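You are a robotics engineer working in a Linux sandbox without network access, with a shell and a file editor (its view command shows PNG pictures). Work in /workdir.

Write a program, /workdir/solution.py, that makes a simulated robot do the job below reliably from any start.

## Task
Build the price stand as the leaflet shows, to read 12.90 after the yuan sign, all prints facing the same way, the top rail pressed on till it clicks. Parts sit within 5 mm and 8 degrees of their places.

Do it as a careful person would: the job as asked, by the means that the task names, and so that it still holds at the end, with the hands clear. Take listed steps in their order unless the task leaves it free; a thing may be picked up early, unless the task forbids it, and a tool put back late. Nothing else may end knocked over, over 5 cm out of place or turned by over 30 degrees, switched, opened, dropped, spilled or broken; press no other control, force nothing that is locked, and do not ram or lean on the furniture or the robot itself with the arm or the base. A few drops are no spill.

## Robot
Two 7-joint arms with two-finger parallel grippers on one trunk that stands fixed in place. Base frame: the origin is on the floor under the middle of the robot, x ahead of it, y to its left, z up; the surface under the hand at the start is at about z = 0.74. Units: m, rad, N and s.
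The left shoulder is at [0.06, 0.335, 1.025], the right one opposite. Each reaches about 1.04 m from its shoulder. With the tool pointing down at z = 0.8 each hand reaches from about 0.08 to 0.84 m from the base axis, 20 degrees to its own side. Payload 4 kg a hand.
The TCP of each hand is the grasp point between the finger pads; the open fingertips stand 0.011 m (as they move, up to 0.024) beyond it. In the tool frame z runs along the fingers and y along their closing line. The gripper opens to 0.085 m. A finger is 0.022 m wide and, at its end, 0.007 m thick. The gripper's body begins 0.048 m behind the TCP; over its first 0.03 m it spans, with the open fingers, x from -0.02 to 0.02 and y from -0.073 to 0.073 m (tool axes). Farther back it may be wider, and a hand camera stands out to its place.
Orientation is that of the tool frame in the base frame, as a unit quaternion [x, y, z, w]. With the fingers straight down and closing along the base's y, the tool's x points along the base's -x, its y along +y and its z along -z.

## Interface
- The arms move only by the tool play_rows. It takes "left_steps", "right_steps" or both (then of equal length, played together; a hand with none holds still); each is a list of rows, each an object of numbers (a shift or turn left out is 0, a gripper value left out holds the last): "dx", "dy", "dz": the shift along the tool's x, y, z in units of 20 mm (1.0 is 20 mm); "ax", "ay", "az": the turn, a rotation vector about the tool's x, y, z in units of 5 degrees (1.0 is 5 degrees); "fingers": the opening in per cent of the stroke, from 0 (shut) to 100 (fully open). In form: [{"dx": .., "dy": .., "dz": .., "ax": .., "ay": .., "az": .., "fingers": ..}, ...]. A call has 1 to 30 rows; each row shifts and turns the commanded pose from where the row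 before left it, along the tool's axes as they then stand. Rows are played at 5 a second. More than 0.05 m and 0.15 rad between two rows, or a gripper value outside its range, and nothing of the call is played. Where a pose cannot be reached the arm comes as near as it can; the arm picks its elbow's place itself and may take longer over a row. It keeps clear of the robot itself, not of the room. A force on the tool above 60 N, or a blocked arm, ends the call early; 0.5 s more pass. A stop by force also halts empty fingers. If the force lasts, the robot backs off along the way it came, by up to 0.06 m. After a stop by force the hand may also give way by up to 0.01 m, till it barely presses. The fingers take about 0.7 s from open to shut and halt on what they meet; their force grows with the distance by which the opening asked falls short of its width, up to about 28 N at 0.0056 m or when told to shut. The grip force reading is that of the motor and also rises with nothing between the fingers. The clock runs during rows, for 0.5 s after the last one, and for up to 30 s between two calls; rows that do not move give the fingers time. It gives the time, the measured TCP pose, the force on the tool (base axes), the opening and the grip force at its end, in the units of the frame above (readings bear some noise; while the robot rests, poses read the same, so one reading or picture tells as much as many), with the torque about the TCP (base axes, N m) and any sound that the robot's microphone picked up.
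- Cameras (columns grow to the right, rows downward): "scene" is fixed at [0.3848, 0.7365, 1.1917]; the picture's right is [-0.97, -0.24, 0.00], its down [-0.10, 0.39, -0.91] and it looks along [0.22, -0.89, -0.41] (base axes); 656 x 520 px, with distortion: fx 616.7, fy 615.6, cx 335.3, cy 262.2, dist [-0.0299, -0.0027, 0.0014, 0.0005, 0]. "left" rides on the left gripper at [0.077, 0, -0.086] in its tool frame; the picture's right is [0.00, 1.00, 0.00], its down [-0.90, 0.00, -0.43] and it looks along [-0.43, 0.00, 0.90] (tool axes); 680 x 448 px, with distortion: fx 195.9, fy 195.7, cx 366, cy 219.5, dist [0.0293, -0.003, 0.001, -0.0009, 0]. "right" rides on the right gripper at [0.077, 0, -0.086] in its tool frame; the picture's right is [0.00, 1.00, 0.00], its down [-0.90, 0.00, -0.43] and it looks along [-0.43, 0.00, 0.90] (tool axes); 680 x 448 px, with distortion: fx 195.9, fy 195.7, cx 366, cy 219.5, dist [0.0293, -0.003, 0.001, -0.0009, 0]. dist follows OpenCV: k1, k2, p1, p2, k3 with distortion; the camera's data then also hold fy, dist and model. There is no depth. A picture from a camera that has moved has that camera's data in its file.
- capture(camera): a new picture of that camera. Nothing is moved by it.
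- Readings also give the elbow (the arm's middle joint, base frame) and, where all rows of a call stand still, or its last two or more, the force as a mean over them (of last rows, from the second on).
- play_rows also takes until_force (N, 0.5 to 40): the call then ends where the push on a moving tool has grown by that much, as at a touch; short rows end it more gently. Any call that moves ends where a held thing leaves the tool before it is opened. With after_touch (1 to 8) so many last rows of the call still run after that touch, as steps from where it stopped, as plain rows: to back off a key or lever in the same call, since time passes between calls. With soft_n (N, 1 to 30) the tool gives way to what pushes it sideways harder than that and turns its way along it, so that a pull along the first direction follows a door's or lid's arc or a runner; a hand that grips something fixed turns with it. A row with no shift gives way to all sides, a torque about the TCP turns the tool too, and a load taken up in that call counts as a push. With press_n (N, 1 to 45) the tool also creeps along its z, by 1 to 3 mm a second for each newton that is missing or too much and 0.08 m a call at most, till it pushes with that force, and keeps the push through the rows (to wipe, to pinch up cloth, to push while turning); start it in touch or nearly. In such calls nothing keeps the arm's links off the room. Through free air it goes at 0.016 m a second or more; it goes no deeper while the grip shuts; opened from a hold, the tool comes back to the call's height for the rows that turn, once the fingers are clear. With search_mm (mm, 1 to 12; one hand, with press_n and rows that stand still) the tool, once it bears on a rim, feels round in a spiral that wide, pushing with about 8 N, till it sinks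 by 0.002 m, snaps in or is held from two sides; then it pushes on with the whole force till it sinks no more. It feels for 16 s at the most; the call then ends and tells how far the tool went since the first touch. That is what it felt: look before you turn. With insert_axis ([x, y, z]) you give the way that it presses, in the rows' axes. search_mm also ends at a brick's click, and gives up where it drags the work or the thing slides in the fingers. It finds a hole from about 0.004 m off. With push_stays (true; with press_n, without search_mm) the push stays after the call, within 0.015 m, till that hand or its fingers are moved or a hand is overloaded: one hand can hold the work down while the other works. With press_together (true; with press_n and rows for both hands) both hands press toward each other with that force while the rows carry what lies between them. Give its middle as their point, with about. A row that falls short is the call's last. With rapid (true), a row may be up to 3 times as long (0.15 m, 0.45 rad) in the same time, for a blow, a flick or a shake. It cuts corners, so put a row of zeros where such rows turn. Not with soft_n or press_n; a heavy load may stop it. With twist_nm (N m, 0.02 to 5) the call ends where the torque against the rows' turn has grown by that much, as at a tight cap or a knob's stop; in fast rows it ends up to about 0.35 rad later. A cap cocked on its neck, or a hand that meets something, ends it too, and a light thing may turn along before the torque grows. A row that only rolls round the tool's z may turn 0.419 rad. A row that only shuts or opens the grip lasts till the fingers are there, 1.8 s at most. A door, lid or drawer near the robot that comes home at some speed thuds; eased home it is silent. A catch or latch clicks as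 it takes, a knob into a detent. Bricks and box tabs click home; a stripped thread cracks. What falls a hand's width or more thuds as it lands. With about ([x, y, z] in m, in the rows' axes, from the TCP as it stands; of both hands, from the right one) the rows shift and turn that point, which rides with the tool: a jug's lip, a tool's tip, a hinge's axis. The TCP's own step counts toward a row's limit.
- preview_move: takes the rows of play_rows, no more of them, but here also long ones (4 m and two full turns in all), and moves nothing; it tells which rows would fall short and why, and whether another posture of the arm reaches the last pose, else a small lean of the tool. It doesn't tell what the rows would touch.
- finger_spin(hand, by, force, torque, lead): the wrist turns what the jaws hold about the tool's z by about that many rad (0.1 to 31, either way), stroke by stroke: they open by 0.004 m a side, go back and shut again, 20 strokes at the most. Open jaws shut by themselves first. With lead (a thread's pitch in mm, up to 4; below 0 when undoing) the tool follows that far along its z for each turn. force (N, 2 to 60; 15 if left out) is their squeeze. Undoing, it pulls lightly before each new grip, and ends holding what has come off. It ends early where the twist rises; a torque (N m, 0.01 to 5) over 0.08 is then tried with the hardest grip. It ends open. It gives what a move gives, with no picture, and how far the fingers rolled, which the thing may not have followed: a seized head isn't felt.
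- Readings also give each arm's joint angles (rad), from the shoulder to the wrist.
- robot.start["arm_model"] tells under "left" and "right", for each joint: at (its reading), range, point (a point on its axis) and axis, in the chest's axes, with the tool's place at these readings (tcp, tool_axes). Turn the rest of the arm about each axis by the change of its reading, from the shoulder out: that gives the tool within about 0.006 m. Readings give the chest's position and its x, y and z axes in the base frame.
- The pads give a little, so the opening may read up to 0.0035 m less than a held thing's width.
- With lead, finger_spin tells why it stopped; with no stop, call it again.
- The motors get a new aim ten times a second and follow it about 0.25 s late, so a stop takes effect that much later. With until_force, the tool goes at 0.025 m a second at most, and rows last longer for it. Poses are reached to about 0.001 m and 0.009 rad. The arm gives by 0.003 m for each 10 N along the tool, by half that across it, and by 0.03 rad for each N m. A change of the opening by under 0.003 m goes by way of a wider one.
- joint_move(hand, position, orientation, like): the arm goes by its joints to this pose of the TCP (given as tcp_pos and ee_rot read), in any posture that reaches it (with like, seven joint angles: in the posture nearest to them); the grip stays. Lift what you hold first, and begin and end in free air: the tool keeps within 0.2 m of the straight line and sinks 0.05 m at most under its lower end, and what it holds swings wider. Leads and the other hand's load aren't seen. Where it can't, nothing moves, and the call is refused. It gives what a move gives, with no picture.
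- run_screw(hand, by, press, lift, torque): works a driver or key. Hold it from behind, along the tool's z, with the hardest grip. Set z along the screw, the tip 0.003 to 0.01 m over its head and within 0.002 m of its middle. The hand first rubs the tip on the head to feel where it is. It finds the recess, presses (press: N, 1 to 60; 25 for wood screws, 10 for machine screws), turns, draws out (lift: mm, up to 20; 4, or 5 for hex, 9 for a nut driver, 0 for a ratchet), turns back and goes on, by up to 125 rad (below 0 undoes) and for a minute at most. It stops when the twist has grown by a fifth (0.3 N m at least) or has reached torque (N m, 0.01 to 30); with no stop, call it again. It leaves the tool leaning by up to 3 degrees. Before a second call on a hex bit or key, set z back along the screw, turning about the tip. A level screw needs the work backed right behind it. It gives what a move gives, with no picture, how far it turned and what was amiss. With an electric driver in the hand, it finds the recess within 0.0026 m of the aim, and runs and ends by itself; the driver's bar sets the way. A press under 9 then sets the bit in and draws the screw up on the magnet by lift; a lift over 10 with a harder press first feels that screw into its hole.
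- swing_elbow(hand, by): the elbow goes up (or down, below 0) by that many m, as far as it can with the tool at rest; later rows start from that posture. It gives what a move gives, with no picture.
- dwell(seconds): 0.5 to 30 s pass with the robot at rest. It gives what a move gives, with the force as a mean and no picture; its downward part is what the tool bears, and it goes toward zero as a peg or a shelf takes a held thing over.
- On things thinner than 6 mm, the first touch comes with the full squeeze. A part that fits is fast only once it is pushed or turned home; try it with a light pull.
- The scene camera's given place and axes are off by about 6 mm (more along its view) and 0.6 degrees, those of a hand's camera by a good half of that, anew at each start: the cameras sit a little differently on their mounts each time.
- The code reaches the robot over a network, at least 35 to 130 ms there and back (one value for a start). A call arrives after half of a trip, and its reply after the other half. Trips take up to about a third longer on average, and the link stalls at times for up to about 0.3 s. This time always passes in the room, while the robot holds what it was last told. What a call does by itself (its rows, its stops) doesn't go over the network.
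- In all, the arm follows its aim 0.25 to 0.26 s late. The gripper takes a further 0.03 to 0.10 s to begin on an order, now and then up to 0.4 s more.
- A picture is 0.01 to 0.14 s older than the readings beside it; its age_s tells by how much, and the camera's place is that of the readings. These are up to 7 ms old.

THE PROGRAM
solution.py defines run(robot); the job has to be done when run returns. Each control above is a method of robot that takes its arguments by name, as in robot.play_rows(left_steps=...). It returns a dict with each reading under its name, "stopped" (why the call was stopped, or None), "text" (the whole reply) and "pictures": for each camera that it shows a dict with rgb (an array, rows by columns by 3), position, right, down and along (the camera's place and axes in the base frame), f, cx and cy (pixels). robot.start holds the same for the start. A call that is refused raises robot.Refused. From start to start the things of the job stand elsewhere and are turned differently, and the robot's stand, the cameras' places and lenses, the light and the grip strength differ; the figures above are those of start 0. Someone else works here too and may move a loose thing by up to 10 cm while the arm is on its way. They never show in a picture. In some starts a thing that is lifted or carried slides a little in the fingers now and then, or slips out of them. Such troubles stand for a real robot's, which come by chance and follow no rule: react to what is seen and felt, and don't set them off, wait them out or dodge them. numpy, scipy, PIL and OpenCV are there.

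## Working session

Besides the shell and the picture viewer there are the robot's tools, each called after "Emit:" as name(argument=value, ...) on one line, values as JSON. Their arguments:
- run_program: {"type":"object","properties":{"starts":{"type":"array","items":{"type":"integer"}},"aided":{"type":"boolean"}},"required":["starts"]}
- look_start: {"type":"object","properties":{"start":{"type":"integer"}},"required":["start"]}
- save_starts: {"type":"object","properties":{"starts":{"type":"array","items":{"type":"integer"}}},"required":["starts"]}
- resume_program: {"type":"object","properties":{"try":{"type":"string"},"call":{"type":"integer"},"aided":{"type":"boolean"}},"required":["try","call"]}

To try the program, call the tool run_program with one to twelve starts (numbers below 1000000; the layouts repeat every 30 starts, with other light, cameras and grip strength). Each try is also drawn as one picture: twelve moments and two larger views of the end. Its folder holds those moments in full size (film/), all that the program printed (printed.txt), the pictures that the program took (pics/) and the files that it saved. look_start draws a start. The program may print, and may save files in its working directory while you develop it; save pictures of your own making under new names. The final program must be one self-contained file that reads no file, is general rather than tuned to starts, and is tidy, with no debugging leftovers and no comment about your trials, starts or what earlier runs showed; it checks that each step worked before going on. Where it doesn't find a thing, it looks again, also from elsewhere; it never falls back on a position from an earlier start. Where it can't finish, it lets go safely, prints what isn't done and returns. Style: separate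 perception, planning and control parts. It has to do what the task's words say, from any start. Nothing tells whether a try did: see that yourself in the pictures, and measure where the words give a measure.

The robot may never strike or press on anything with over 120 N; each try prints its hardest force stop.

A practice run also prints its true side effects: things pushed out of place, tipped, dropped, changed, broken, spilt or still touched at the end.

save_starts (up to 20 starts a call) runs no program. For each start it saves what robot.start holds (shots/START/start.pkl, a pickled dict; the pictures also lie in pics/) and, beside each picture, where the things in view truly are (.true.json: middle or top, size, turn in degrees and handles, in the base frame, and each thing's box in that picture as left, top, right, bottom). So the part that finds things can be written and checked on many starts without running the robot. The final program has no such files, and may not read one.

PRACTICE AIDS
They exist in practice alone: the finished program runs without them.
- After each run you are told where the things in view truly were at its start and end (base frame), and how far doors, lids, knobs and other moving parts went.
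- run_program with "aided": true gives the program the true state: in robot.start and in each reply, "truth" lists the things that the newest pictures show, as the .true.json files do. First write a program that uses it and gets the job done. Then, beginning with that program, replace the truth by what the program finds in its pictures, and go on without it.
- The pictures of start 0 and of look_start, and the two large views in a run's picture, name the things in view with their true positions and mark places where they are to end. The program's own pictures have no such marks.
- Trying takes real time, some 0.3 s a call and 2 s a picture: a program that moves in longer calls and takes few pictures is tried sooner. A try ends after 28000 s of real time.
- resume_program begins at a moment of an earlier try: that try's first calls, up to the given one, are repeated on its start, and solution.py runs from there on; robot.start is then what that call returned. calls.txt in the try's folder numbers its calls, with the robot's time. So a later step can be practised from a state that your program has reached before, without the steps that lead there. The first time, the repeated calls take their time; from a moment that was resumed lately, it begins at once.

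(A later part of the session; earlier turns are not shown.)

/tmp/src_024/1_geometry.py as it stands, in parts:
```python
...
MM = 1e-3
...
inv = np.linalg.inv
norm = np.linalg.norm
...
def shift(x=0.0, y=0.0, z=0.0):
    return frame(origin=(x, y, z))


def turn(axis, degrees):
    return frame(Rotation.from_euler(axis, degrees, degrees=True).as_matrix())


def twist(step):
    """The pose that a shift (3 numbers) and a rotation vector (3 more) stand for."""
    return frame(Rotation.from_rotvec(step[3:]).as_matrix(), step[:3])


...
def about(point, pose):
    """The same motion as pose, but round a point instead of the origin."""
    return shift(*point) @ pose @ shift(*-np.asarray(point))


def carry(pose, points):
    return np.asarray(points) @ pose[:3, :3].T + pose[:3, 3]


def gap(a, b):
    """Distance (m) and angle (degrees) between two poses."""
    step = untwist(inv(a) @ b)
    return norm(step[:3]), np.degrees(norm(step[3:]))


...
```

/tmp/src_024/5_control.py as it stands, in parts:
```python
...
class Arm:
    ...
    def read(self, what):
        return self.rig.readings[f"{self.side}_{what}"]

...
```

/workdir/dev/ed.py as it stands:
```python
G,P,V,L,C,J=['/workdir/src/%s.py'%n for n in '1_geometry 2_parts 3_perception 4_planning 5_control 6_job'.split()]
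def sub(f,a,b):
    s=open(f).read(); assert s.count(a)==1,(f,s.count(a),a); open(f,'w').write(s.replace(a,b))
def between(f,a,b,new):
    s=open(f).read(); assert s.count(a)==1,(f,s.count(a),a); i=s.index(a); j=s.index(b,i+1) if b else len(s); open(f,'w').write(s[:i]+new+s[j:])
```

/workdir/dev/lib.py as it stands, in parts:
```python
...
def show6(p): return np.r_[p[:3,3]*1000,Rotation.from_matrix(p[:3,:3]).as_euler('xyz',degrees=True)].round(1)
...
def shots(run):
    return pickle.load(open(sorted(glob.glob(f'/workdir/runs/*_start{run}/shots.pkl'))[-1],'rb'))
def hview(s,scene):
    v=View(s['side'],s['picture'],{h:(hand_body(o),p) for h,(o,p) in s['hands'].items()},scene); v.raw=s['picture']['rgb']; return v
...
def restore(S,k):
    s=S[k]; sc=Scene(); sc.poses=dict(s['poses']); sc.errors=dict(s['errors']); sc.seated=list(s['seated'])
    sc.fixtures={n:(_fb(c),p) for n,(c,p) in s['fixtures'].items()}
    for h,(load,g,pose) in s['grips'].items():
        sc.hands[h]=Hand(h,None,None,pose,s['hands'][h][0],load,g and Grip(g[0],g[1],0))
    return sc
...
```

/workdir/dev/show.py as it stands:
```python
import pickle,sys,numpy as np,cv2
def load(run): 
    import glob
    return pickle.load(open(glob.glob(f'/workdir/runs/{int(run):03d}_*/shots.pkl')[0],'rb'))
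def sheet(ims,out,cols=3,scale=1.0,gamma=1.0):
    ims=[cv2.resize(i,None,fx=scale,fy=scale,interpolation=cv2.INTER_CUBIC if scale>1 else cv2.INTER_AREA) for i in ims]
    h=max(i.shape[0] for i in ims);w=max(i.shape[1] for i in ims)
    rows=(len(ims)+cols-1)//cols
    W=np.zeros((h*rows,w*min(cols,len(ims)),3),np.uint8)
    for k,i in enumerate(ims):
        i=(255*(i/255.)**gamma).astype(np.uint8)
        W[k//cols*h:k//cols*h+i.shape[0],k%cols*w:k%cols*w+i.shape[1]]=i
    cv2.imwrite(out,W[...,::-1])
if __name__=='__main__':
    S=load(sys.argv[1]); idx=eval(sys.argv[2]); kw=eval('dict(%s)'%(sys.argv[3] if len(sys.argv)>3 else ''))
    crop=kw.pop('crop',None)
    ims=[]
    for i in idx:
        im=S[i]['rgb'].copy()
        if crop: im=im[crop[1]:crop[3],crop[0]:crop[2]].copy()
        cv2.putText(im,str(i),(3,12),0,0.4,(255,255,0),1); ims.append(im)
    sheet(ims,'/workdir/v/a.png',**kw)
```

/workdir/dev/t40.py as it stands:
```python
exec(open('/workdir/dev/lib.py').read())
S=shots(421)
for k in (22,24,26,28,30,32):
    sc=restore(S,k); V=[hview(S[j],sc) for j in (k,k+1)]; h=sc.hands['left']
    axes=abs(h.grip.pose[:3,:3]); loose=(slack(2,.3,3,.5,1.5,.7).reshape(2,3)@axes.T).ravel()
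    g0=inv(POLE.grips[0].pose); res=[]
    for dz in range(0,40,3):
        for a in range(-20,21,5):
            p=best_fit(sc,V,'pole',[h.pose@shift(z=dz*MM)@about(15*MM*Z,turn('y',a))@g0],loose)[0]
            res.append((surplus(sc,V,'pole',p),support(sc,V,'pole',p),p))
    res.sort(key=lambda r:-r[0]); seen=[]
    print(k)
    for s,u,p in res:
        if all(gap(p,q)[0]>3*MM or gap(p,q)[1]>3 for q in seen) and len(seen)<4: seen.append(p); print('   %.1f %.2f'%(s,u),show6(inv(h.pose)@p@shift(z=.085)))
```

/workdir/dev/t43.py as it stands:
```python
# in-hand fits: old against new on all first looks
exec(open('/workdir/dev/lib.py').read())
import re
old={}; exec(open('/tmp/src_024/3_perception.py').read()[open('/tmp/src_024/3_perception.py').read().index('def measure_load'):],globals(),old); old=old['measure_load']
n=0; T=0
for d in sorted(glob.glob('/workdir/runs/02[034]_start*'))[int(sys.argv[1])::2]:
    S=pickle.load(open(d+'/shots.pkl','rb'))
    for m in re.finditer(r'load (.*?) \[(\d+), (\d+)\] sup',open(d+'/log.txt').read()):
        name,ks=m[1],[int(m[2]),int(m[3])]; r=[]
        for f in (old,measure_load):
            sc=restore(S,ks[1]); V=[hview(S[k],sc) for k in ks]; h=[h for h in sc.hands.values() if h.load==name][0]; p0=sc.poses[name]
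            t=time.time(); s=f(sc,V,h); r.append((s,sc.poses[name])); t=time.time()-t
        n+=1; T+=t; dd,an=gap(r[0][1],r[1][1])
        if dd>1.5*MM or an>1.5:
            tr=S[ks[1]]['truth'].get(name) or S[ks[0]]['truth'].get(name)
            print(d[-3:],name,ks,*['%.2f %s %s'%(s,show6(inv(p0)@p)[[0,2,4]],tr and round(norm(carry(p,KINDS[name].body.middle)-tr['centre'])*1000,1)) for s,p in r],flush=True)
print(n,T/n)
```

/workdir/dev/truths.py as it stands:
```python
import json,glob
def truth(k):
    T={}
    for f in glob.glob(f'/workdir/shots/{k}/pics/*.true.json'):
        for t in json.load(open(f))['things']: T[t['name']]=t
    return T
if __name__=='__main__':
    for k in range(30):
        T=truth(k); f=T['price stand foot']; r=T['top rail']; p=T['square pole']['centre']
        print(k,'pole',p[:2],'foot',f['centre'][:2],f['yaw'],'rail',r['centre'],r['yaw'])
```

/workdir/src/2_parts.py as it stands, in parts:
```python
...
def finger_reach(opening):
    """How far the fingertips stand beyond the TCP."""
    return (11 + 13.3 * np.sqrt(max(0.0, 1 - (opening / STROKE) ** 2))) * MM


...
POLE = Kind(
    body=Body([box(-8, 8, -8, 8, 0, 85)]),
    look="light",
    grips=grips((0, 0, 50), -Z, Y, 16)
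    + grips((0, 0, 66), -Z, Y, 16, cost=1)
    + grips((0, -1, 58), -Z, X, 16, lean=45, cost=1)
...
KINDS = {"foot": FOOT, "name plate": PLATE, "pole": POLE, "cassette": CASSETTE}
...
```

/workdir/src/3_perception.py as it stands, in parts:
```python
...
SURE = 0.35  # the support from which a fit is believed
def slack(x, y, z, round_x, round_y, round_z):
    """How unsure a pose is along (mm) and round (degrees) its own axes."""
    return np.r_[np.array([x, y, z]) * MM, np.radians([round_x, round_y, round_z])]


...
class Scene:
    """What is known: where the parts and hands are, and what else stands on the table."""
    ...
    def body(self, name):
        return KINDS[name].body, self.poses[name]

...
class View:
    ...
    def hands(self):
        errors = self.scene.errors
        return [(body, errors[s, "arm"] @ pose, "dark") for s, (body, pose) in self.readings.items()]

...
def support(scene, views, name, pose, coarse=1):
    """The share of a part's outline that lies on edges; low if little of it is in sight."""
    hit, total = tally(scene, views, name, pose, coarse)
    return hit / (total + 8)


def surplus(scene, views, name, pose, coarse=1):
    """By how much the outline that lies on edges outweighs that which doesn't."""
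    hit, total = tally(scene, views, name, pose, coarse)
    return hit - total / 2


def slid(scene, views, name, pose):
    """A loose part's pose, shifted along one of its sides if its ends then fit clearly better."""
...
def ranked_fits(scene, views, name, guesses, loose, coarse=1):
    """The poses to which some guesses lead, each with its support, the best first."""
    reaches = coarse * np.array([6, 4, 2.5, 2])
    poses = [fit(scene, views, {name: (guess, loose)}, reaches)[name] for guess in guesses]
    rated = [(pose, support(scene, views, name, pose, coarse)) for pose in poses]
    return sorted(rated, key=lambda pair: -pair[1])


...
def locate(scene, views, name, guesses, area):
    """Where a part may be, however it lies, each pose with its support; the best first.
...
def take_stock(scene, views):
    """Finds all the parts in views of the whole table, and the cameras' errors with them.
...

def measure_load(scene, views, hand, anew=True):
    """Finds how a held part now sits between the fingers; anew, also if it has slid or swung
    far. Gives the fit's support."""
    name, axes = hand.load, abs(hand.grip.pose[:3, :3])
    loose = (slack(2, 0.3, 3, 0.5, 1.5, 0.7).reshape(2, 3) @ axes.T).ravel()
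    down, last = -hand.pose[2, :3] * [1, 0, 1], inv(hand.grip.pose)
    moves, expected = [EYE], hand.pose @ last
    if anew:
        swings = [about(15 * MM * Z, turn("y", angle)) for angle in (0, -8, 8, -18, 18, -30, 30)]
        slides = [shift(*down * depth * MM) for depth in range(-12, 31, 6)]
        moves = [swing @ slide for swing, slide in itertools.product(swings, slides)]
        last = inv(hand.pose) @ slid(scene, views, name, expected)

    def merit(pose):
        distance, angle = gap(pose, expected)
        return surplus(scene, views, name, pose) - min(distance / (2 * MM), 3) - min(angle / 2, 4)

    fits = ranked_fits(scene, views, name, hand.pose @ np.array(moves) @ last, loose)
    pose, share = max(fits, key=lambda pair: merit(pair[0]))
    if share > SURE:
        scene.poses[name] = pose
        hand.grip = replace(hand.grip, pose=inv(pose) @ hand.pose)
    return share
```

```bash
cd /workdir && cat > /tmp/e.py <<'E'
exec(open('/workdir/dev/ed.py').read())
s=open(V).read(); i=s.index('def measure_load')
s=s[:i]+'''def measure_load(scene, views, hand, anew=True):
    """Finds how a held part now sits between the fingers; anew, also if it has slid or swung
    far. Gives the fit's support."""
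    name, axes = hand.load, abs(hand.grip.pose[:3, :3])
    loose = (slack(2, 0.3, 3, 0.5, 1.5, 0.7).reshape(2, 3) @ axes.T).ravel()
    expected = hand.pose @ inv(hand.grip.pose)

    def merit(pose):
        distance, angle = gap(pose, expected)
        return surplus(scene, views, name, pose) - min(distance / (2 * MM), 3) - min(angle / 2, 4)

    def best_of(guesses):
        fits = ranked_fits(scene, views, name, guesses, loose)
        return max(fits, key=lambda pair: merit(pair[0]))

    if anew:
        start = slid(scene, views, name, expected)
        pose, share = best_of([start, *slips(hand, start, together=False)])
        distance, angle = gap(pose, start)
        if distance > 8 * MM or angle > 5:
            pose, share = best_of([pose, *slips(hand, start, together=True)])
    else:
        pose, share = best_of([expected])
    if share > SURE:
        scene.poses[name] = pose
        hand.grip = replace(hand.grip, pose=inv(pose) @ hand.pose)
    return share


def slips(hand, pose, together):
    """The poses to which a held part may slide or swing between the pads, or do both."""
    down, held = -hand.pose[2, :3] * [1, 0, 1], inv(hand.pose) @ pose
    swings = [about(15 * MM * Z, turn("y", angle)) for angle in (-30, -18, -8, 8, 18, 30)]
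    slides = [shift(*down * depth * MM) for depth in (-12, -6, 6, 12, 19, 26)]
    moves = [a @ b for a in swings for b in slides] if together else swings + slides
    return [hand.pose @ move @ held for move in moves]
'''
open(V,'w').write(s)
E
python3 /tmp/e.py; export OMP_NUM_THREADS=1
(timeout 1500 python3 dev/t43.py 0 > /tmp/t43_0.txt 2>&1 &) ; (timeout 1500 python3 dev/t43.py 1 > /tmp/t43_1.txt 2>&1 &) ; sleep 400; cat /tmp/t43_?.txt; ls -d runs/02[034]_start* | wc -l
```

```text
302 tile 1 [86, 87] 0.50 [ 0.1  1.7 -0.3] 2.3 0.63 [ -1.2 -27.8  -0.2] 28.3
22
```

```bash
cd /workdir && grep -n -B6 -A8 "\[86, 87\]" runs/02*_start302/log.txt | cut -c1-220; cat dev/lib.py; cat dev/vw.py
```

```text
223- 537.0      confirm foot [82, 83] sup 0.74 moved (-0.1 0.1 -0.3|0.0 -0.0 -0.1) ERR [-0.3 -2.3 -0.1] -0.5
224- 537.0      confirm cassette [82, 83] sup 0.82 moved (0.3 0.2 0.3|0.1 -0.1 0.1) ERR [ 0.2 -1.   0.6] -0.7
225- 537.0      load tile 1 [82, 83] sup 0.51 slid (0.4 0.1 2.7|-0.3 0.3 0.5) ERR [-0.5 -0.2  2.8] 0.7 off seat (1.2 0.5 47.8|-0.1 0.5 0.3)
226- 542.3      confirm foot [84, 85] sup 0.71 moved (-0.1 -0.1 -0.2|0.0 -0.0 -0.0) ERR [-0.2 -2.4 -0.3] -0.5
227- 542.3      confirm cassette [84, 85] sup 0.82 moved (0.3 0.1 0.3|0.1 -0.0 0.1) ERR [ 0.3 -0.9  0.7] -0.6
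228- 542.3      load tile 1 [84, 85] sup 0.68 slid (-0.7 -0.4 0.4|0.5 0.0 -0.3) ERR [ 0.3 -1.7  0.2] -0.7 off seat (-1.7 -0.9 43.1|0.9 -0.3 -1.1)
229: 546.7      confirm foot [86, 87] sup 0.73 moved (-0.0 0.1 -0.2|0.0 -0.0 0.0) ERR [-0.4 -2.4 -0.4] -0.5
230: 546.7      confirm cassette [86, 87] sup 0.82 moved (0.1 0.2 0.1|0.2 -0.0 -0.1) ERR [ 0.2 -0.9  0.6] -0.7
231: 546.7      load tile 1 [86, 87] sup 0.50 slid (-0.6 -0.5 2.2|0.4 -0.2 -0.1) ERR [ 0.6 -1.8  1.4] -0.4 off seat (0.2 0.5 48.5|-0.4 -0.3 0.2)
232- 550.8      . play_ right {'until_force': 4} [466.9 -25.7 956.8] 0.0045 [0.2, 0.0, -0.1]  []
233- 555.4      . play_ right {'press_n': 5.0} [467.3 -25.8 920.4] 0.0045 [-0.2, -1.4, 5.3]  []
234- 558.0      check_seat tile 1 [88, 89] sup 0.63 off seat (-1.0 0.4 -2.4|1.4 -0.6 -0.3) home ERR [ 1.  -1.4 -0.5] 0.0
235- 558.0  do_step  tile 2
236- 558.0    take_hold  tile 2
237- 565.0      go right [ 675. -202.  855.    0.   -0.   91.] j67 [ 70. -87.] ey -0.2055
238- 565.0      confirm tile 2 [90] sup 0.56 moved (0.3 -1.2 0.0|0.0 -0.0 0.4) ERR [-0.7 -1.7 -0.2] 1.4
239- 565.0      close_on right tile 2 grasp(right w5 o25 (0.0 0.0 69.3|180.0 0.0 0.0))
import glob,sys,pickle,time
sys.path.insert(0,'/workdir/dev')
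for _f in sorted(glob.glob('/workdir/src/[1-9]_*.py')): exec(compile(open(_f).read(),_f,'exec'))
from show import sheet
np.set_printoptions(suppress=True,linewidth=200,precision=4)
TRUE={'price stand foot':'foot','square pole':'pole','figure cassette':'cassette','yuan sign tile':'tile yuan','figure one tile':'tile 1','figure two tile':'tile 2','figure nine tile':'tile 9','figure nought tile':'tile 0','sale star':'star','name plate':'name plate','top rail':'top rail','figure five tile':'tile 5','figure seven tile':'tile 7'}
def tpose(t): return shift(t['centre'][0],t['centre'][1],t['foot_top_z'][0])@turn('z',t['yaw'])
def camT(s):
    U,_,V=np.linalg.svd(np.c_[s['right'],s['down'],s['along']]); return frame(U@V,s['position'])
def mkview(s,scene,given=False):
    r=s['read']; hands={h:(hand_body(r[h+'_gripper_width']),frame(Rotation.from_quat(r[h+'_ee_rot']).as_matrix(),r[h+'_tcp_pos'])) for h in SIDE}
    if given: hands[s['cam']]=(hands[s['cam']][0],camT(s)@inv(MOUNT))
    v=View(s['cam'],s,hands,scene); v.raw=s['rgb']; return v
def draw(v,poses,sc=2,edges=True,rows=448):
    im=cv2.resize(v.raw[:rows],None,fx=sc,fy=sc,interpolation=cv2.INTER_CUBIC)
    for n,p in poses.items():
        n=n.split('#')[0]
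        P,N,o,w=match_edges(v,KINDS[n],p,v.scene.bodies(but=[n]),2)
        for q,e in zip(((v.project(P)[0]+.5)*sc-.5).round().astype(int),o): cv2.circle(im,tuple(map(int,q)),0 if sc<2 else 1,(0,255,0) if abs(e)<.8 else (255,0,255),-1)
    return im
def show6(p): return np.r_[p[:3,3]*1000,Rotation.from_matrix(p[:3,:3]).as_euler('xyz',degrees=True)].round(1)
def calibrated(run):
    import os
    S=pickle.load(open(f'/workdir/runs/015_start{run}/shots.pkl','rb'))
    T={TRUE[t['name']]:tpose(t) for s in S[:14] for t in s['truth'] if t['name'] in TRUE}
    scene=Scene(); V=[mkview(s,scene,True) for s in S if s['cam']!='scene']; scene.poses=dict(T); scene.fixtures=[(b,T[n],'grey') for n,b in HOLDERS.items()]
    f=f'/workdir/dev/cal{run}.pkl'
    if not os.path.exists(f):
        scene.poses|=fit(scene,V[:7 if run=='120' else 14],{n:(p,STANDING*(.02 if n not in ('foot','top rail') else 1)) for n,p in T.items() if n not in('pole','name plate','star')},(10,8,6,4,3,2,2),True)
        pickle.dump((scene.errors,scene.poses),open(f,'wb'))
    scene.errors,scene.poses=pickle.load(open(f,'rb'))
    return S,scene,V
def ortho(v,M,plane,lim,res=.2,off=0.,bodies=()):
    a=np.arange(lim[0],lim[1],res);b=np.arange(lim[3],lim[2],-res);A,B=np.meshgrid(a,b);O=A*0+off
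    P=np.stack({'xy':(A,B,O),'xz':(A,O,B),'yz':(O,A,B)}[plane],-1)/1000
    im=cv2.remap(v.raw,v.project(carry(M,P))[0].astype(np.float32),None,cv2.INTER_CUBIC)
    k={'xy':2,'xz':1,'yz':0}[plane]; e=carry(inv(M),v.pose[:3,3])*1000
    for body in bodies:
        q=body.points*1000; q=e+(q-e)*((off-e[k])/(q[:,k]-e[k]))[:,None]; q=np.delete(q,k,1)
        for x,y in q: cv2.circle(im,(int((x-lim[0])/res),int((lim[3]-y)/res)),1,(0,255,255),-1)
    return im
def shots(run):
    return pickle.load(open(sorted(glob.glob(f'/workdir/runs/*_start{run}/shots.pkl'))[-1],'rb'))
def hview(s,scene):
    v=View(s['side'],s['picture'],{h:(hand_body(o),p) for h,(o,p) in s['hands'].items()},scene); v.raw=s['picture']['rgb']; return v
def truths(S): return {n:tpose(t) for s in S for n,t in s['truth'].items() if n}
SURVEYS=[210,223,222,219,220,224,212,232,213,217,237,239]
def restore(S,k):
    s=S[k]; sc=Scene(); sc.poses=dict(s['poses']); sc.errors=dict(s['errors']); sc.seated=list(s['seated'])
    sc.fixtures={n:(_fb(c),p) for n,(c,p) in s['fixtures'].items()}
    for h,(load,g,pose) in s['grips'].items():
        sc.hands[h]=Hand(h,None,None,pose,s['hands'][h][0],load,g and Grip(g[0],g[1],0))
    return sc
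_FB={}
def _fb(c):
    if c.tobytes() not in _FB: _FB[c.tobytes()]=Body(c,.03)
    return _FB[c.tobytes()]
def crop(v,poses,point,half=60,sc=3):
    im=draw(v,poses,sc); u,w=((v.project(np.array(point)[None])[0][0]+.5)*sc).astype(int); h=half*sc
    u=min(u,im.shape[1]); w=min(w,im.shape[0])
    return cv2.copyMakeBorder(im,h,h,h,h,0)[max(w,0):max(w,0)+2*h,max(u,0):max(u,0)+2*h].copy()
# usage: vw.py start:name:k,k,k ...   (k = shot index; pose from the next shot that has it)
exec(open('/workdir/dev/lib.py').read())
ims=[]
for a in sys.argv[1:]:
    st,n,ks=a.split(':'); n=n.replace('_',' '); S=shots(st); ks=[int(k) for k in ks.split(',')]
    kp=[k for k in range(max(ks)+1,len(S)) if n in S[k]['poses']]; kp=kp[0] if kp else max(ks)
    for k in ks:
        sc=restore(S,k); p=S[k]['poses'].get(n) if S[k]['grips'][S[k]['side']][0]==n or any(g[0]==n for g in S[k]['grips'].values()) else S[kp]['poses'].get(n)
        v=hview(S[k],sc); m=carry(p,KINDS[n].body.middle); d=norm(v.pose[:3,3]-m); half=int(min(150,max(45,1.3*196*KINDS[n].body.radius/d)))
        im=cv2.resize(crop(v,{n:p},m,half,3),(330,330),interpolation=cv2.INTER_AREA); cv2.putText(im,'%s %d'%(st,k),(3,14),0,.5,(0,0,255)); ims.append(im)
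sheet(ims,'/workdir/v/a.png',5,1)
```

```bash
cd /workdir && sleep 300; cat /tmp/t43_?.txt; pgrep -f t43; cat src/1_geometry.py | sed -n 1,214p
```

```text
302 tile 1 [86, 87] 0.50 [ 0.1  1.7 -0.3] 2.3 0.63 [ -1.2 -27.8  -0.2] 28.3
421 pole [28, 29] 0.55 [  5.7   2.6 -11.3] None 0.66 [  8. -15. -10.] None
295 1.1889927185187905
9140
9144
"""Builds the price stand: foot, name plate, pole, cassette, five tiles, top rail, star.

The file has five parts: geometry, a description of the parts and the hands, perception,
planning and control. The job itself, which ties them together, comes last.
"""

import itertools
from contextlib import suppress
from dataclasses import dataclass, replace
from functools import cached_property, lru_cache

import cv2
import numpy as np
from scipy.optimize import linear_sum_assignment
from scipy.spatial.transform import Rotation

# ======================================================================================
# Geometry
# ======================================================================================

MM = 1e-3
EYE = np.eye(4)
X, Y, Z = np.eye(3)
inv = np.linalg.inv
norm = np.linalg.norm


def frame(rotation=np.eye(3), origin=(0, 0, 0)):
    pose = np.eye(4)
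    pose[:3, :3], pose[:3, 3] = rotation, origin
    return pose


def shift(x=0.0, y=0.0, z=0.0):
    return frame(origin=(x, y, z))


def turn(axis, degrees):
    return frame(Rotation.from_euler(axis, degrees, degrees=True).as_matrix())


def twist(step):
    """The pose that a shift (3 numbers) and a rotation vector (3 more) stand for."""
    return frame(Rotation.from_rotvec(step[3:]).as_matrix(), step[:3])


def untwist(pose):
    return np.r_[pose[:3, 3], Rotation.from_matrix(pose[:3, :3]).as_rotvec()]


def about(point, pose):
    """The same motion as pose, but round a point instead of the origin."""
    return shift(*point) @ pose @ shift(*-np.asarray(point))


def carry(pose, points):
    return np.asarray(points) @ pose[:3, :3].T + pose[:3, 3]


def gap(a, b):
    """Distance (m) and angle (degrees) between two poses."""
    step = untwist(inv(a) @ b)
    return norm(step[:3]), np.degrees(norm(step[3:]))


def heading(vector):
    return np.degrees(np.arctan2(vector[1], vector[0]))


def compass(degrees):
    return np.array([np.cos(np.radians(degrees)), np.sin(np.radians(degrees)), 0.0])


def wrap(degrees):
    return (degrees + 180) % 360 - 180


def unit(vector):
    return vector / (np.sqrt(dot(vector, vector))[..., None] + 1e-12)


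def dot(a, b):
    return np.einsum("...i,...i", a, b)


def spread(rows, count):
    """At most count of the rows, evenly picked."""
    return rows[np.linspace(0, len(rows) - 1, min(count, len(rows))).astype(int)]


def pointing_down(point, yaw, pitch=0.0):
    """A tool pose whose camera heads along yaw and whose fingers lean that way by pitch."""
    return shift(*point) @ turn("z", yaw) @ turn("y", 180 - pitch)


def nearest_rotation(axes):
    left, _, right = np.linalg.svd(np.transpose(axes))
    return left @ right


class Chain:
    """An arm's joints, after the robot's own description of them."""

    ELBOW, WRIST = 3, 5

    def __init__(self, model, chest):
        self.zero, self.limits = np.array(model["at"]), np.array(model["range"]).T
        self.axes = unit(np.array(model["axis"]) @ chest[:3, :3].T)
        self.points = carry(chest, model["point"])
        self.tool = chest @ frame(nearest_rotation(model["tool_axes"]), model["tcp"])

    def forward(self, angles):
        """The tool's pose, and the places and the axes of the joints."""
        turns = Rotation.from_rotvec(self.axes * (angles - self.zero)[:, None]).as_matrix()
        pose, joints = EYE, []
        for point, axis, turned in zip(self.points, self.axes, turns):
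            joints.append((carry(pose, point), pose[:3, :3] @ axis))
            pose = pose @ frame(turned, point - turned @ point)
        return pose @ self.tool, *np.swapaxes(joints, 0, 1)

    def trace(self, angles, poses):
        """Yields the joints' angles and places as the tool follows a row of poses with the
        least motion of the joints."""
        for goal in poses:
            tool, places, axes = self.forward(angles)
            slope = np.c_[np.cross(axes, tool[:3, 3] - places), axes]
            way = np.r_[(goal - tool)[:3, 3], np.cross(tool[:3, :3].T, goal[:3, :3].T).sum(0) / 2]
            angles = angles + slope @ np.linalg.solve(slope.T @ slope + 1e-5 * np.eye(6), way)
            yield angles, places


def prism(corners, y0, y1):
    """The 8 corners (m) of a convex quadrilateral in x and z (mm), drawn out along y."""
    return np.array([[x, y, z] for y in (y0, y1) for x, z in corners]) * MM


def box(x0, x1, y0, y1, z0, z1):
    return prism([(x0, z0), (x1, z0), (x1, z1), (x0, z1)], y0, y1)


def first_hit(planes, origin, rays):
    """For each ray, the multiple of it at which it first enters one of some convex solids."""
    slope = planes[..., :3] @ rays.T + 1e-12
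    steps = -(planes[..., :3] @ origin + planes[..., 3])[..., None] / slope
    enter = np.where(slope < 0, steps, -np.inf).max(1)
    leave = np.where(slope > 0, steps, np.inf).min(1)
    return np.where((enter < leave) & (enter > 0), enter, np.inf).min(0)


class Body:
    """A rigid shape made of convex solids, with points along its outer edges."""

    FACES = np.array(
        [(0, 1, 2, 3), (4, 5, 6, 7), (0, 1, 5, 4), (1, 2, 6, 5), (2, 3, 7, 6), (3, 0, 4, 7)]
    )

    def __init__(self, solids, spacing=2.5 * MM):
        self.corners = np.array(solids)
        a, b, c, _ = self.corners[:, self.FACES].transpose(2, 0, 1, 3)
        normals = unit(np.cross(b - a, c - a) / MM**2)
        normals *= np.sign(dot(normals, a - self.corners.mean(1, keepdims=True)))[..., None]
        self.planes = np.concatenate([normals, -dot(normals, a)[..., None]], axis=2)
        self.low, self.high = self.corners.min((0, 1)), self.corners.max((0, 1))
        self.middle, self.radius = (self.low + self.high) / 2, norm(self.high - self.low) / 2
        self._sample_edges(normals, spacing)

    def _sample_edges(self, normals, spacing):
        """Sets points on the edges, the edges' directions and their two faces' normals."""
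        rows = []
        for i, j in itertools.combinations(range(6), 2):
            shared = np.intersect1d(self.FACES[i], self.FACES[j])
            for corners, faces in zip(self.corners, normals) if len(shared) else ():
                a, b = corners[shared]
                count = int(np.ceil(norm(b - a) / spacing))
                for share in (np.arange(count) + 0.5) / count:
                    rows.append((a + share * (b - a), unit(b - a), faces[i], faces[j]))
        points, _, one, two = np.array(rows).transpose(1, 0, 2)
        outer = np.ones(len(points), bool)
        for way in (one - two, two - one, one + two):
            outer &= self.distance(points + 0.1 * MM * way) > 0
        self.points, self.along, self.one, self.two = np.array(rows)[outer].transpose(1, 0, 2)

    def distance(self, points):
        """How far points are from the body at least; below zero inside it."""
        return (self.planes[..., :3] @ points.T + self.planes[..., 3:]).max(1).min(0)

    @cached_property
    def skin(self):
        return np.r_[self.points, self.corners.reshape(-1, 3)]

    @cached_property
    def lattices(self):
        """For each solid, points along its edges and diagonals."""
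        i, j = np.triu_indices(8, 1)
        a, b = self.corners[:, i], self.corners[:, j]
        return np.concatenate([self.corners, (2 * a + b) / 3, (a + 2 * b) / 3], axis=1)

    def planes_at(self, pose):
        return self.planes @ inv(pose)


def clearance(a, pose_a, b, pose_b, enough=0.04):
    """The gap between two bodies, as far as it is less than enough."""
    least = enough
    for one, two, relative in ((a, b, inv(pose_b) @ pose_a), (b, a, inv(pose_a) @ pose_b)):
        if norm(carry(relative, one.middle) - two.middle) > one.radius + two.radius + enough:
            break
        points = carry(relative, one.skin)
        points = points[((points > two.low - enough) & (points < two.high + enough)).all(1)]
        if len(points):
            least = min(least, two.distance(points).min())
    return least
```

```bash
cd /workdir && sleep 100; cat /tmp/t43_?.txt; pkill -f t43; cat > /tmp/e.py <<'E'
exec(open('/workdir/dev/ed.py').read())
sub(V,'''        fits = ranked_fits(scene, views, name, guesses, loose)
        return max(fits, key=lambda pair: merit(pair[0]))
''','''        fits = ranked_fits(scene, views, name, guesses, loose)
        return max(fits, key=lambda pair: (is_pinched(hand, pair[0]), merit(pair[0])))
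''')
sub(V,'''def slips(hand, pose, together):''','''def is_pinched(hand, pose):
    """Whether a hand's load would be between the pads at a pose."""
    x, z = np.mgrid[-9:10:3, -30:0:3].reshape(2, -1) * MM
    pad = np.c_[x, np.full(len(x), hand.opening / 2), z + finger_reach(hand.opening)]
    return KINDS[hand.load].body.distance(carry(inv(pose) @ hand.pose, pad)).min() < 3 * MM


def slips(hand, pose, together):''')
E
python3 /tmp/e.py; cat > dev/t44.py <<'E'
exec(open('/workdir/dev/lib.py').read())
for st,kk in ((302,(86,)),(421,(22,24,26,28,30,32))):
    S=shots(st)
    for k in kk:
        sc=restore(S,k+1); V=[hview(S[j],sc) for j in (k,k+1)]; h=[h for h in sc.hands.values() if h.load][0]; p0=sc.poses[h.load]
        t=time.time(); s=measure_load(sc,V,h); p=sc.poses[h.load]
        print(st,k,'%.2f'%s,show6(inv(p0)@p),show6(inv(h.pose)@p@shift(z=.085)),is_pinched(h,p0),'%.1fs'%(time.time()-t))
E
OMP_NUM_THREADS=1 python3 dev/t44.py;  OMP_NUM_THREADS=1 timeout 300 python3 dev/t40.py
```

```text
308 1.244558983808988
302 tile 1 [86, 87] 0.50 [ 0.1  1.7 -0.3] 2.3 0.63 [ -1.2 -27.8  -0.2] 28.3
421 pole [28, 29] 0.55 [  5.7   2.6 -11.3] None 0.66 [  8. -15. -10.] None
295 1.1889927185187905
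302 86 0.50 [ 0.1 -0.   1.7 -0.1 -0.3  0.1] [ -12.     1.   -13.5 -179.6   20.2    0.1] True 0.6s
421 22 0.56 [ 10.2   0.4  -1.7  -1.4 -10.8  -0.2] [   6.4    2.6   -9.9  178.6   10.8 -179.8] True 2.8s
421 24 0.59 [ 1.3  0.1 -2.4 -0.4 -0.1 -0.1] [   5.     2.7   -8.2  178.5   10.7 -179.8] True 0.9s
421 26 0.54 [ 3.7 -0.3  0.4 -0.  -2.1 -0.1] [   4.5    2.4   -8.6  178.5   12.8 -179.8] True 0.9s
421 28 0.66 [  8.    0.3 -15.    0.8 -10.   -0.2] [   7.6    1.1    8.8  179.4   22.8 -179.8] True 2.9s
421 30 0.46 [ 1.5  0.1 -5.   0.1  1.1 -0. ] [  -2.4    1.5   -4.7  179.     8.4 -179.7] True 0.8s
421 32 0.48 [-1.6 -0.1 -3.   0.   2.1  0. ] [  -1.9    1.5   -4.7  178.9    6.5 -179.7] True 0.7s
22
   16.4 0.64 [   5.4    0.7   15.7  179.7   14.6 -179.9]
   11.3 0.57 [   7.1    1.1  -10.9  179.5   10.9 -179.9]
   10.2 0.56 [   8.7   -0.1    6.7  180.    13.9 -180. ]
   8.1 0.55 [  6.9   0.6  15.4 179.8  17.5 180. ]
24
   23.8 0.71 [   6.2    0.3   15.8  179.9   15.1 -179.9]
   20.1 0.67 [  7.1   0.3  15.3 180.   17.6 180. ]
   15.3 0.62 [   4.9    0.1   16.7  179.9   11.1 -179.8]
   14.1 0.62 [   7.4   -0.5   24.6 -179.6   19.1 -179.9]
26
   25.8 0.71 [   7.6    0.1   13.5  179.9   21.5 -179.9]
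   16.2 0.61 [   9.2    0.2    5.4  179.9   20.2 -180. ]
   10.6 0.56 [  12.7   -1.7   14.8 -179.2   24.4  179.9]
   9.6 0.57 [   6.6   -1.2   23.4 -179.4   20.8 -179.9]
28
   12.6 0.60 [  13.3    0.4   -0.3  179.6   22.2 -180. ]
   10.2 0.58 [   8.1    0.4    8.1  179.7   20.4 -180. ]
   4.6 0.51 [   3.7   -0.1   12.6 -179.9   13.9 -179.9]
   1.7 0.47 [   6.5   -0.2    8.4 -179.9   14.9 -179.9]
30
   13.0 0.60 [  12.9    0.5   -0.1  179.6   22.  -179.9]
   7.6 0.54 [  10.3    0.4    4.3  179.7   21.1 -179.8]
   7.4 0.54 [   7.3   -0.2    9.2 -179.9   19.5 -180. ]
   2.8 0.49 [   5.7   -0.4    9.2 -179.8   14.9 -179.9]
32
   14.9 0.62 [  13.2    0.5   -0.2  179.6   21.9 -179.9]
   10.0 0.56 [  11.6    0.9   -0.7  179.6   22.9 -179.9]
   6.4 0.53 [   6.     0.    11.7  179.9   19.1 -180. ]
   4.5 0.51 [   4.    -0.2   11.9 -179.9   14.  -179.9]
```

```bash
cd /workdir && cat > /tmp/e.py <<'E'
exec(open('/workdir/dev/ed.py').read())
s=open(V).read()
i=s.index('    def best_of(guesses):'); j=s.index('    if share > SURE:\n        scene.poses[name] = pose\n        hand.grip')
s=s[:i]+'''    pose = slid(scene, views, name, expected) if anew else expected
    for _ in range(4):
        guesses = [pose, *slips(hand, pose)] if anew else [pose]
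        fits = ranked_fits(scene, views, name, guesses, loose)
        pose, share = max(fits, key=lambda pair: (is_pinched(hand, pair[0]), merit(pair[0])))
        distance, angle = gap(pose, guesses[0])
        if not anew or (distance < 5 * MM and angle < 3):
            break
'''+s[j:]
i=s.index('def slips(')
s=s[:i]+'''def slips(hand, pose):
    """The poses to which a held part may slide or swing between the pads."""
    down = -hand.pose[2, :3] * [1, 0, 1]
    moves = [shift(*down * depth * MM) for depth in (-12, -6, 6, 12, 19, 26)]
    moves += [about(15 * MM * Z, turn("y", angle)) for angle in (-30, -18, -8, 8, 18, 30)]
    return [hand.pose @ move @ inv(hand.pose) @ pose for move in moves]
'''
open(V,'w').write(s)
E
python3 /tmp/e.py; OMP_NUM_THREADS=1 python3 dev/t44.py
```

```text
302 86 0.50 [ 0.1 -0.   1.7 -0.1 -0.3  0.1] [ -12.     1.   -13.5 -179.6   20.2    0.1] True 0.7s
421 22 0.60 [ 13.4   0.  -18.6  -1.3 -11.1  -0.3] [   3.5    2.1    7.1  178.7   11.1 -179.7] True 2.2s
421 24 0.59 [ 1.3  0.1 -2.4 -0.4 -0.1 -0.1] [   5.     2.7   -8.2  178.5   10.7 -179.8] True 0.6s
421 26 0.54 [ 3.7 -0.3  0.4 -0.  -2.1 -0.1] [   4.5    2.4   -8.6  178.5   12.8 -179.8] True 0.6s
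421 28 0.67 [  8.3   0.2 -14.8   0.7 -10.4  -0.2] [   7.8    1.2    8.7  179.2   23.2 -179.8] True 1.7s
421 30 0.67 [  9.4   0.2  -4.1   0.8 -15.1  -0.5] [  13.     0.9   -0.1  179.6   24.5 -179.6] True 1.8s
421 32 0.48 [-1.6 -0.1 -3.   0.   2.1  0. ] [  -1.9    1.5   -4.7  178.9    6.5 -179.7] True 0.6s
```

```bash
cd /workdir && cat > /tmp/e.py <<'E'
exec(open('/workdir/dev/ed.py').read())
s=open(V).read()
i=s.index('    pose = slid(scene, views, name, expected) if anew'); j=s.index('    if share > SURE:\n        scene.poses[name] = pose\n        hand.grip')
s=s[:i]+'''    def best_of(guesses):
        fits = ranked_fits(scene, views, name, guesses, loose)
        return max(fits, key=lambda pair: (is_pinched(hand, pair[0]), merit(pair[0])))

    guesses = slips(hand, slid(scene, views, name, expected)) if anew else [expected]
    pose, share = best_of(guesses)
    distance, angle = gap(pose, expected)
    if anew and (distance > 6 * MM or angle > 4):
        pose, share = best_of(glides(hand, pose))
'''+s[j:]
i=s.index('def slips(')
s=s[:i]+'''def slips(hand, pose):
    """A held part's pose, and those to which it may slide or swing between the pads."""
    down = -hand.pose[2, :3] * [1, 0, 1]
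    moves = [shift(*down * depth * MM) for depth in (0, -12, -6, 6, 12, 19)]
    moves += [about(15 * MM * Z, turn("y", angle)) for angle in (-30, -18, -8, 8, 18, 30)]
    return [hand.pose @ move @ inv(hand.pose) @ pose for move in moves]


def glides(hand, pose):
    """Poses of a held part that share one of its long edges with a given pose, or nearly."""
    closing, middle = hand.grip.pose[:3, 1], KINDS[hand.load].body.middle
    swings = [about(middle, twist(np.r_[0, 0, 0, closing * angle])) for angle in (0, -0.08, 0.08)]
    ways = [axis for axis in (X, Y, Z) if abs(axis @ closing) < 0.5]
    steps = [shift(*way * step * MM) for way in ways for step in range(-30, 31, 5)]
    poses = [pose @ step @ swing for step in steps for swing in swings]
    return [pose, *(other for other in poses if is_pinched(hand, other))]
'''
open(V,'w').write(s)
E
python3 /tmp/e.py; OMP_NUM_THREADS=1 python3 dev/t44.py
```

```text
302 86 0.50 [ 0.1 -0.   1.7 -0.1 -0.3  0.1] [ -12.     1.   -13.5 -179.6   20.2    0.1] True 0.9s
421 22 0.65 [ 17.5   0.  -26.7  -1.1 -13.7  -0. ] [   3.4    1.7   16.   178.9   13.7 -180. ] True 5.0s
421 24 0.59 [ 1.3  0.1 -2.4 -0.4 -0.1 -0.1] [   5.     2.7   -8.2  178.5   10.7 -179.8] True 0.7s
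421 26 0.54 [ 3.7 -0.3  0.4 -0.  -2.1 -0.1] [   4.5    2.4   -8.6  178.5   12.8 -179.8] True 0.8s
421 28 0.68 [  8.6  -0.2 -14.2   0.3 -10.8  -0.3] [   8.1    1.6    8.3  178.8   23.5 -179.8] True 4.9s
421 30 0.46 [ 1.5  0.1 -5.   0.1  1.1 -0. ] [  -2.4    1.5   -4.7  179.     8.4 -179.7] True 0.7s
421 32 0.48 [-1.6 -0.1 -3.   0.   2.1  0. ] [  -1.9    1.5   -4.7  178.9    6.5 -179.7] True 0.8s
```

```bash
cd /workdir && cat dev/t39.py; echo ------; cat dev/t37.py; echo -----; ls dev; cat dev/dry.py | head -40
```

```text
exec(open('/workdir/dev/lib.py').read())
import re
if len(sys.argv)>1: exec(open(sys.argv[1]).read())
for d in sorted(glob.glob('/workdir/runs/02[0-3]_start*')):
    try: S=pickle.load(open(d+'/shots.pkl','rb'))
    except Exception: continue
    k=0; last=None
    while k<len(S)-2:
        ks=[k,k+1,k+2]
        tr=[S[j]['truth']['pole'] for j in ks if 'pole' in S[j]['truth']]
        if k<10 or any('pole' in S[j]['poses'] for j in ks) or not tr or 'fixtures' not in S[k] or 'leaflet' not in S[k]['fixtures']: k+=1; continue
        c=np.array(tr[-1]['centre']); sc=restore(S,ks[-1]); V=[hview(S[j],sc) for j in ks]
        k+=3
        if sum(v.project(c[None],30)[2][0] and v.project(c[None])[0][0,1]<260 for v in V)<2: continue
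        t=time.time(); f=locate(sc,V,'pole',[],np.repeat(c[:2]+.02,2)+[-.3,.3,-.3,.3]); t=time.time()-t
        e=[norm(carry(q,POLE.body.middle)-c)*1000 for q,_ in f[:2]]
        print(d[-12:],ks[0],tr[-1]['tilt'],[(round(float(s),2),round(x)) for (_,s),x in zip(f,e)],round(t,1),'' if f and min(e)<20 else '<<<',flush=True)
------
exec(open('/workdir/dev/lib.py').read())
import re
FULL={'plate':'name plate','rail':'top rail'}
for d in sorted(glob.glob('/workdir/runs/02[%s]_start*'%sys.argv[1])):
    try: S=pickle.load(open(d+'/shots.pkl','rb'))
    except Exception: continue
    for m in re.finditer(r'way round (.*?) \[(\d+), (\d+), (\d+)\].*sup ([\d.]+)',open(d+'/log.txt').read()):
        name=FULL.get(m[1],m[1]); name=name if name in KINDS else 'tile '+name.lstrip('t'); ks=[int(m[i]) for i in (2,3,4)]
        tr=[S[k]['truth'][name] for k in ks if name in S[k]['truth']]
        if not tr or float(m[5])<.5 or name=='foot': continue
        c=np.array(tr[-1]['centre']); sc=restore(S,ks[-1]); V=[hview(S[k],sc) for k in ks]; sc.poses.pop(name,None)
        t=time.time(); f=locate(sc,V,name,[],np.repeat(c[:2]+.02,2)+[-.3,.3,-.3,.3]); t=time.time()-t
        if f:
            q,_=right_way_round(sc,V,name,f[0][0]); e=norm(carry(q,KINDS[name].body.middle)-c)*1000
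        print(d[-12:],name,ks[0],m[5],f and (round(f[0][1],2),round(e)),round(t,1),'' if f and e<9 else '<<<',flush=True)
-----
ba.py
build.sh
c0.py
cal120.pkl
cal131.pkl
cal132.pkl
cal141.pkl
cal147.pkl
cov.py
cov2.py
covdraw.py
drop.py
dry.py
e1.py
e2.py
e3.py
e4.py
e5.py
e6.py
e7.py
e8.py
ed.py
ends.py
fake.py
fit0.py
fit1.pkl
fit1.py
hooks.py
land.py
land_0.pkl
land_15.pkl
lib.py
mini.py
o1.py
o2.py
p_geom.py
p_head.py
phys.py
r0.py
rec.py
show.py
sum.sh
sum1.py
sum2.sh
t1.py
t2.py
t20.py
t21.py
t22.py
t23.py
t24.py
t25.py
t26.py
t27.py
t28.py
t29.py
t3.py
t30.py
t31.py
t32.py
t33.py
t34.py
t35.py
t36.py
t37.py
t38.py
t39.py
t4.py
t40.py
t41.py
t42.py
t43.py
t44.py
t5.py
truths.py
vis0.py
vw.py
x_survey.py
# kinematic dry run of the whole job with perfect perception
exec(open('/workdir/dev/lib.py').read()); exec(open('/workdir/dev/fake.py').read())
from truths import truth
BASE={'pole':(.555,.17),'name plate':(.555,.29),'cassette':(.74,.26),'tile 9':(.55,-.14),'tile 5':(.55,-.2),'tile yuan':(.55,-.26),'tile 0':(.625,-.14),'tile 2':(.625,-.2),'tile 7':(.625,-.26),'tile 1':(.7,-.14),'star':(.7005,-.245)}
def layout(k):
    T=truth(k); d=np.array(T['square pole']['centre'][:2])-BASE['pole']
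    P={n:shift(*(d+xy),RACK)@turn('z',-90) for n,xy in BASE.items()}
    P['foot']=tpose(T['price stand foot']); P['top rail']=tpose(T['top rail']); return P
LOG=[]
def dry(k,hook=None):
    LOG.clear(); rob=Fake(); b=Builder(rob); sc=b.scene; P=layout(k)
    def stock(): sc.poses=dict(P); _add_fixtures(sc); sc.fixtures['leaflet']=leaflet_body(-220,220),shift(P['cassette'][0,3]+(0 if k==2 else .06),P['cassette'][1,3]-(.36 if k==2 else .27),TABLE); hook and hook(b,'stock')
    b.scout.find_everything=lambda:(b.scout.survey(False),stock())
    b.rig.look=lambda *a:[type('V',(),{'pose':x.pose@MOUNT}) for x in a]
    b.scout.confirm=lambda *a,**k:None
    b.scout.inspect=lambda:b.scout.look_round(sc.middle("cassette"),.25,3,KINDS) and []
    def cs(v,n): hook and hook(b,n)
    b.scout.check_seat=cs
    globals()['measure_load']=lambda *a,**k:1; globals()['unmoved']=lambda *a:None
    globals()['right_way_round']=lambda s,v,n,p,*a,**k:(p,5)
    globals()['locate']=lambda s,v,n,g,a:[(g[0],1)]
    globals()['support']=lambda *a:1
    co=Arm.close_on
    for a in b.arms.values():
        def close(n,g,a=a): rob.held=lambda h:g.grip.width; LOG.append('%s:%s%d/%d'%(n,a.side[0],g.grip.width*1000,lean_of(g.tool(sc.poses[n])))); co(a,n,g)
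        a.close_on=close
        def press(f,r,a=a,**k):
            if a.hand.load:
                d=sc.poses[a.hand.load][2,3]-sc.nearest_seat(a.hand.load,sc.poses[a.hand.load])[2,3]; a.follow([shift(z=-d)@a.pose],.005); b.rig.heard_click=True
        a.press=press
    init=Setback.__init__
    def ini(s,r,st=None): LOG.append('!!'+r); init(s,r,st)
    Setback.__init__=ini; t=time.time()
    try: b.build(); ok=True
    except Setback as e: ok=False
    b.stand_down(); Setback.__init__=init
    return ok,rob,b,time.time()-t
if __name__=='__main__':
  for k in map(int,sys.argv[1:]):
    ok,rob,b,t=dry(k)
```

```bash
cd /workdir && export OMP_NUM_THREADS=1; cat > dev/t45.py <<'E'
# take_stock on the recorded surveys, and the pole that lay across the socket
exec(open('/workdir/dev/lib.py').read())
import re
S=shots(421); ks=[36,37,38]; sc=restore(S,38); V=[hview(S[k],sc) for k in ks]; sc.poses.pop('pole',None); c=np.array((.445,.010,.801))
print([(round(float(s),2),round(norm(carry(q,POLE.body.middle)-c)*1000)) for q,s in locate(sc,V,'pole',[],np.repeat(c[:2]+.02,2)+[-.3,.3,-.3,.3])[:3]],flush=True)
for d in sorted(glob.glob('/workdir/runs/02[34]_start*')):
    S=pickle.load(open(d+'/shots.pkl','rb')); n=next(k for k,s in enumerate(S) if 'leaflet' in s['fixtures'])
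    sc=Scene(); V=[hview(s,sc) for s in S[:8]]; t=time.time(); miss=take_stock(sc,V); t=time.time()-t
    ref=S[n]['poses']; bad={k:np.round(gap(KINDS[k].twins and min((sc.poses[k]@w for w in KINDS[k].twins),key=lambda p:gap(p,ref[k])[1]),ref[k]),3) for k in sc.poses if k in ref}
    print(d[-3:],n,miss,{k:v for k,v in bad.items() if v[0]>.004 or v[1]>4},round(t),flush=True)
E
(timeout 560 python3 dev/t45.py > /tmp/a.txt 2>&1 &); timeout 560 python3 dev/t39.py > /tmp/b.txt 2>&1; sleep 5; cat /tmp/a.txt /tmp/b.txt
```

```text
[(0.42, 23), (0.38, 229), (0.18, 64)]
393 10 ['tile 1', 'tile 1'] {'tile 1': array([  0.008, 154.189])} 27
398 10 ['tile 1', 'tile 1'] {'tile 1': array([ 0.004, 15.988])} 28
021_start331 29 0 [(0.73, 2), (0.47, 254)] 1.3 
021_start338 39 90 [(0.61, 3), (0.41, 291)] 2.6 
021_start338 48 90 [(0.7, 2), (0.48, 31)] 1.4 
021_start338 51 90 [(0.6, 2), (0.3, 38)] 1.5 
021_start338 61 90 [(0.7, 2), (0.48, 16)] 1.5 
022_start365 22 0 [(0.7, 2), (0.37, 217)] 1.4 
022_start380 43 0 [(0.74, 2), (0.41, 268)] 1.5 
022_start380 61 0 [(0.72, 2), (0.35, 190)] 1.4 
022_start380 69 0 [(0.48, 199), (0.46, 195)] 3.8 <<<
022_start380 77 0 [(0.7, 2), (0.36, 198)] 1.4 
022_start380 85 0 [(0.71, 1), (0.38, 198)] 1.3 
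022_start383 47 90 [(0.73, 2), (0.29, 74)] 1.5 
022_start383 53 90 [(0.49, 31), (0.38, 258)] 3.9 <<<
022_start383 62 90 [(0.65, 3), (0.41, 32)] 1.3 
022_start383 65 90 [(0.62, 4), (0.41, 21)] 1.4 
022_start383 68 90 [(0.38, 35), (0.33, 333)] 3.9 <<<
023_start393 45 90 [(0.38, 306), (0.37, 284)] 3.4 <<<
023_start402 22 90 [(0.49, 327), (0.45, 342)] 3.8 <<<
023_start417 22 90 [(0.65, 1), (0.34, 330)] 3.9 
023_start417 31 90 [(0.66, 2), (0.41, 332)] 1.2 
023_start417 56 90 [(0.38, 246), (0.33, 335)] 3.7 <<<
023_start417 62 90 [(0.62, 2), (0.38, 19)] 1.2 
023_start417 99 90 [(0.63, 2), (0.39, 372)] 1.3 
```

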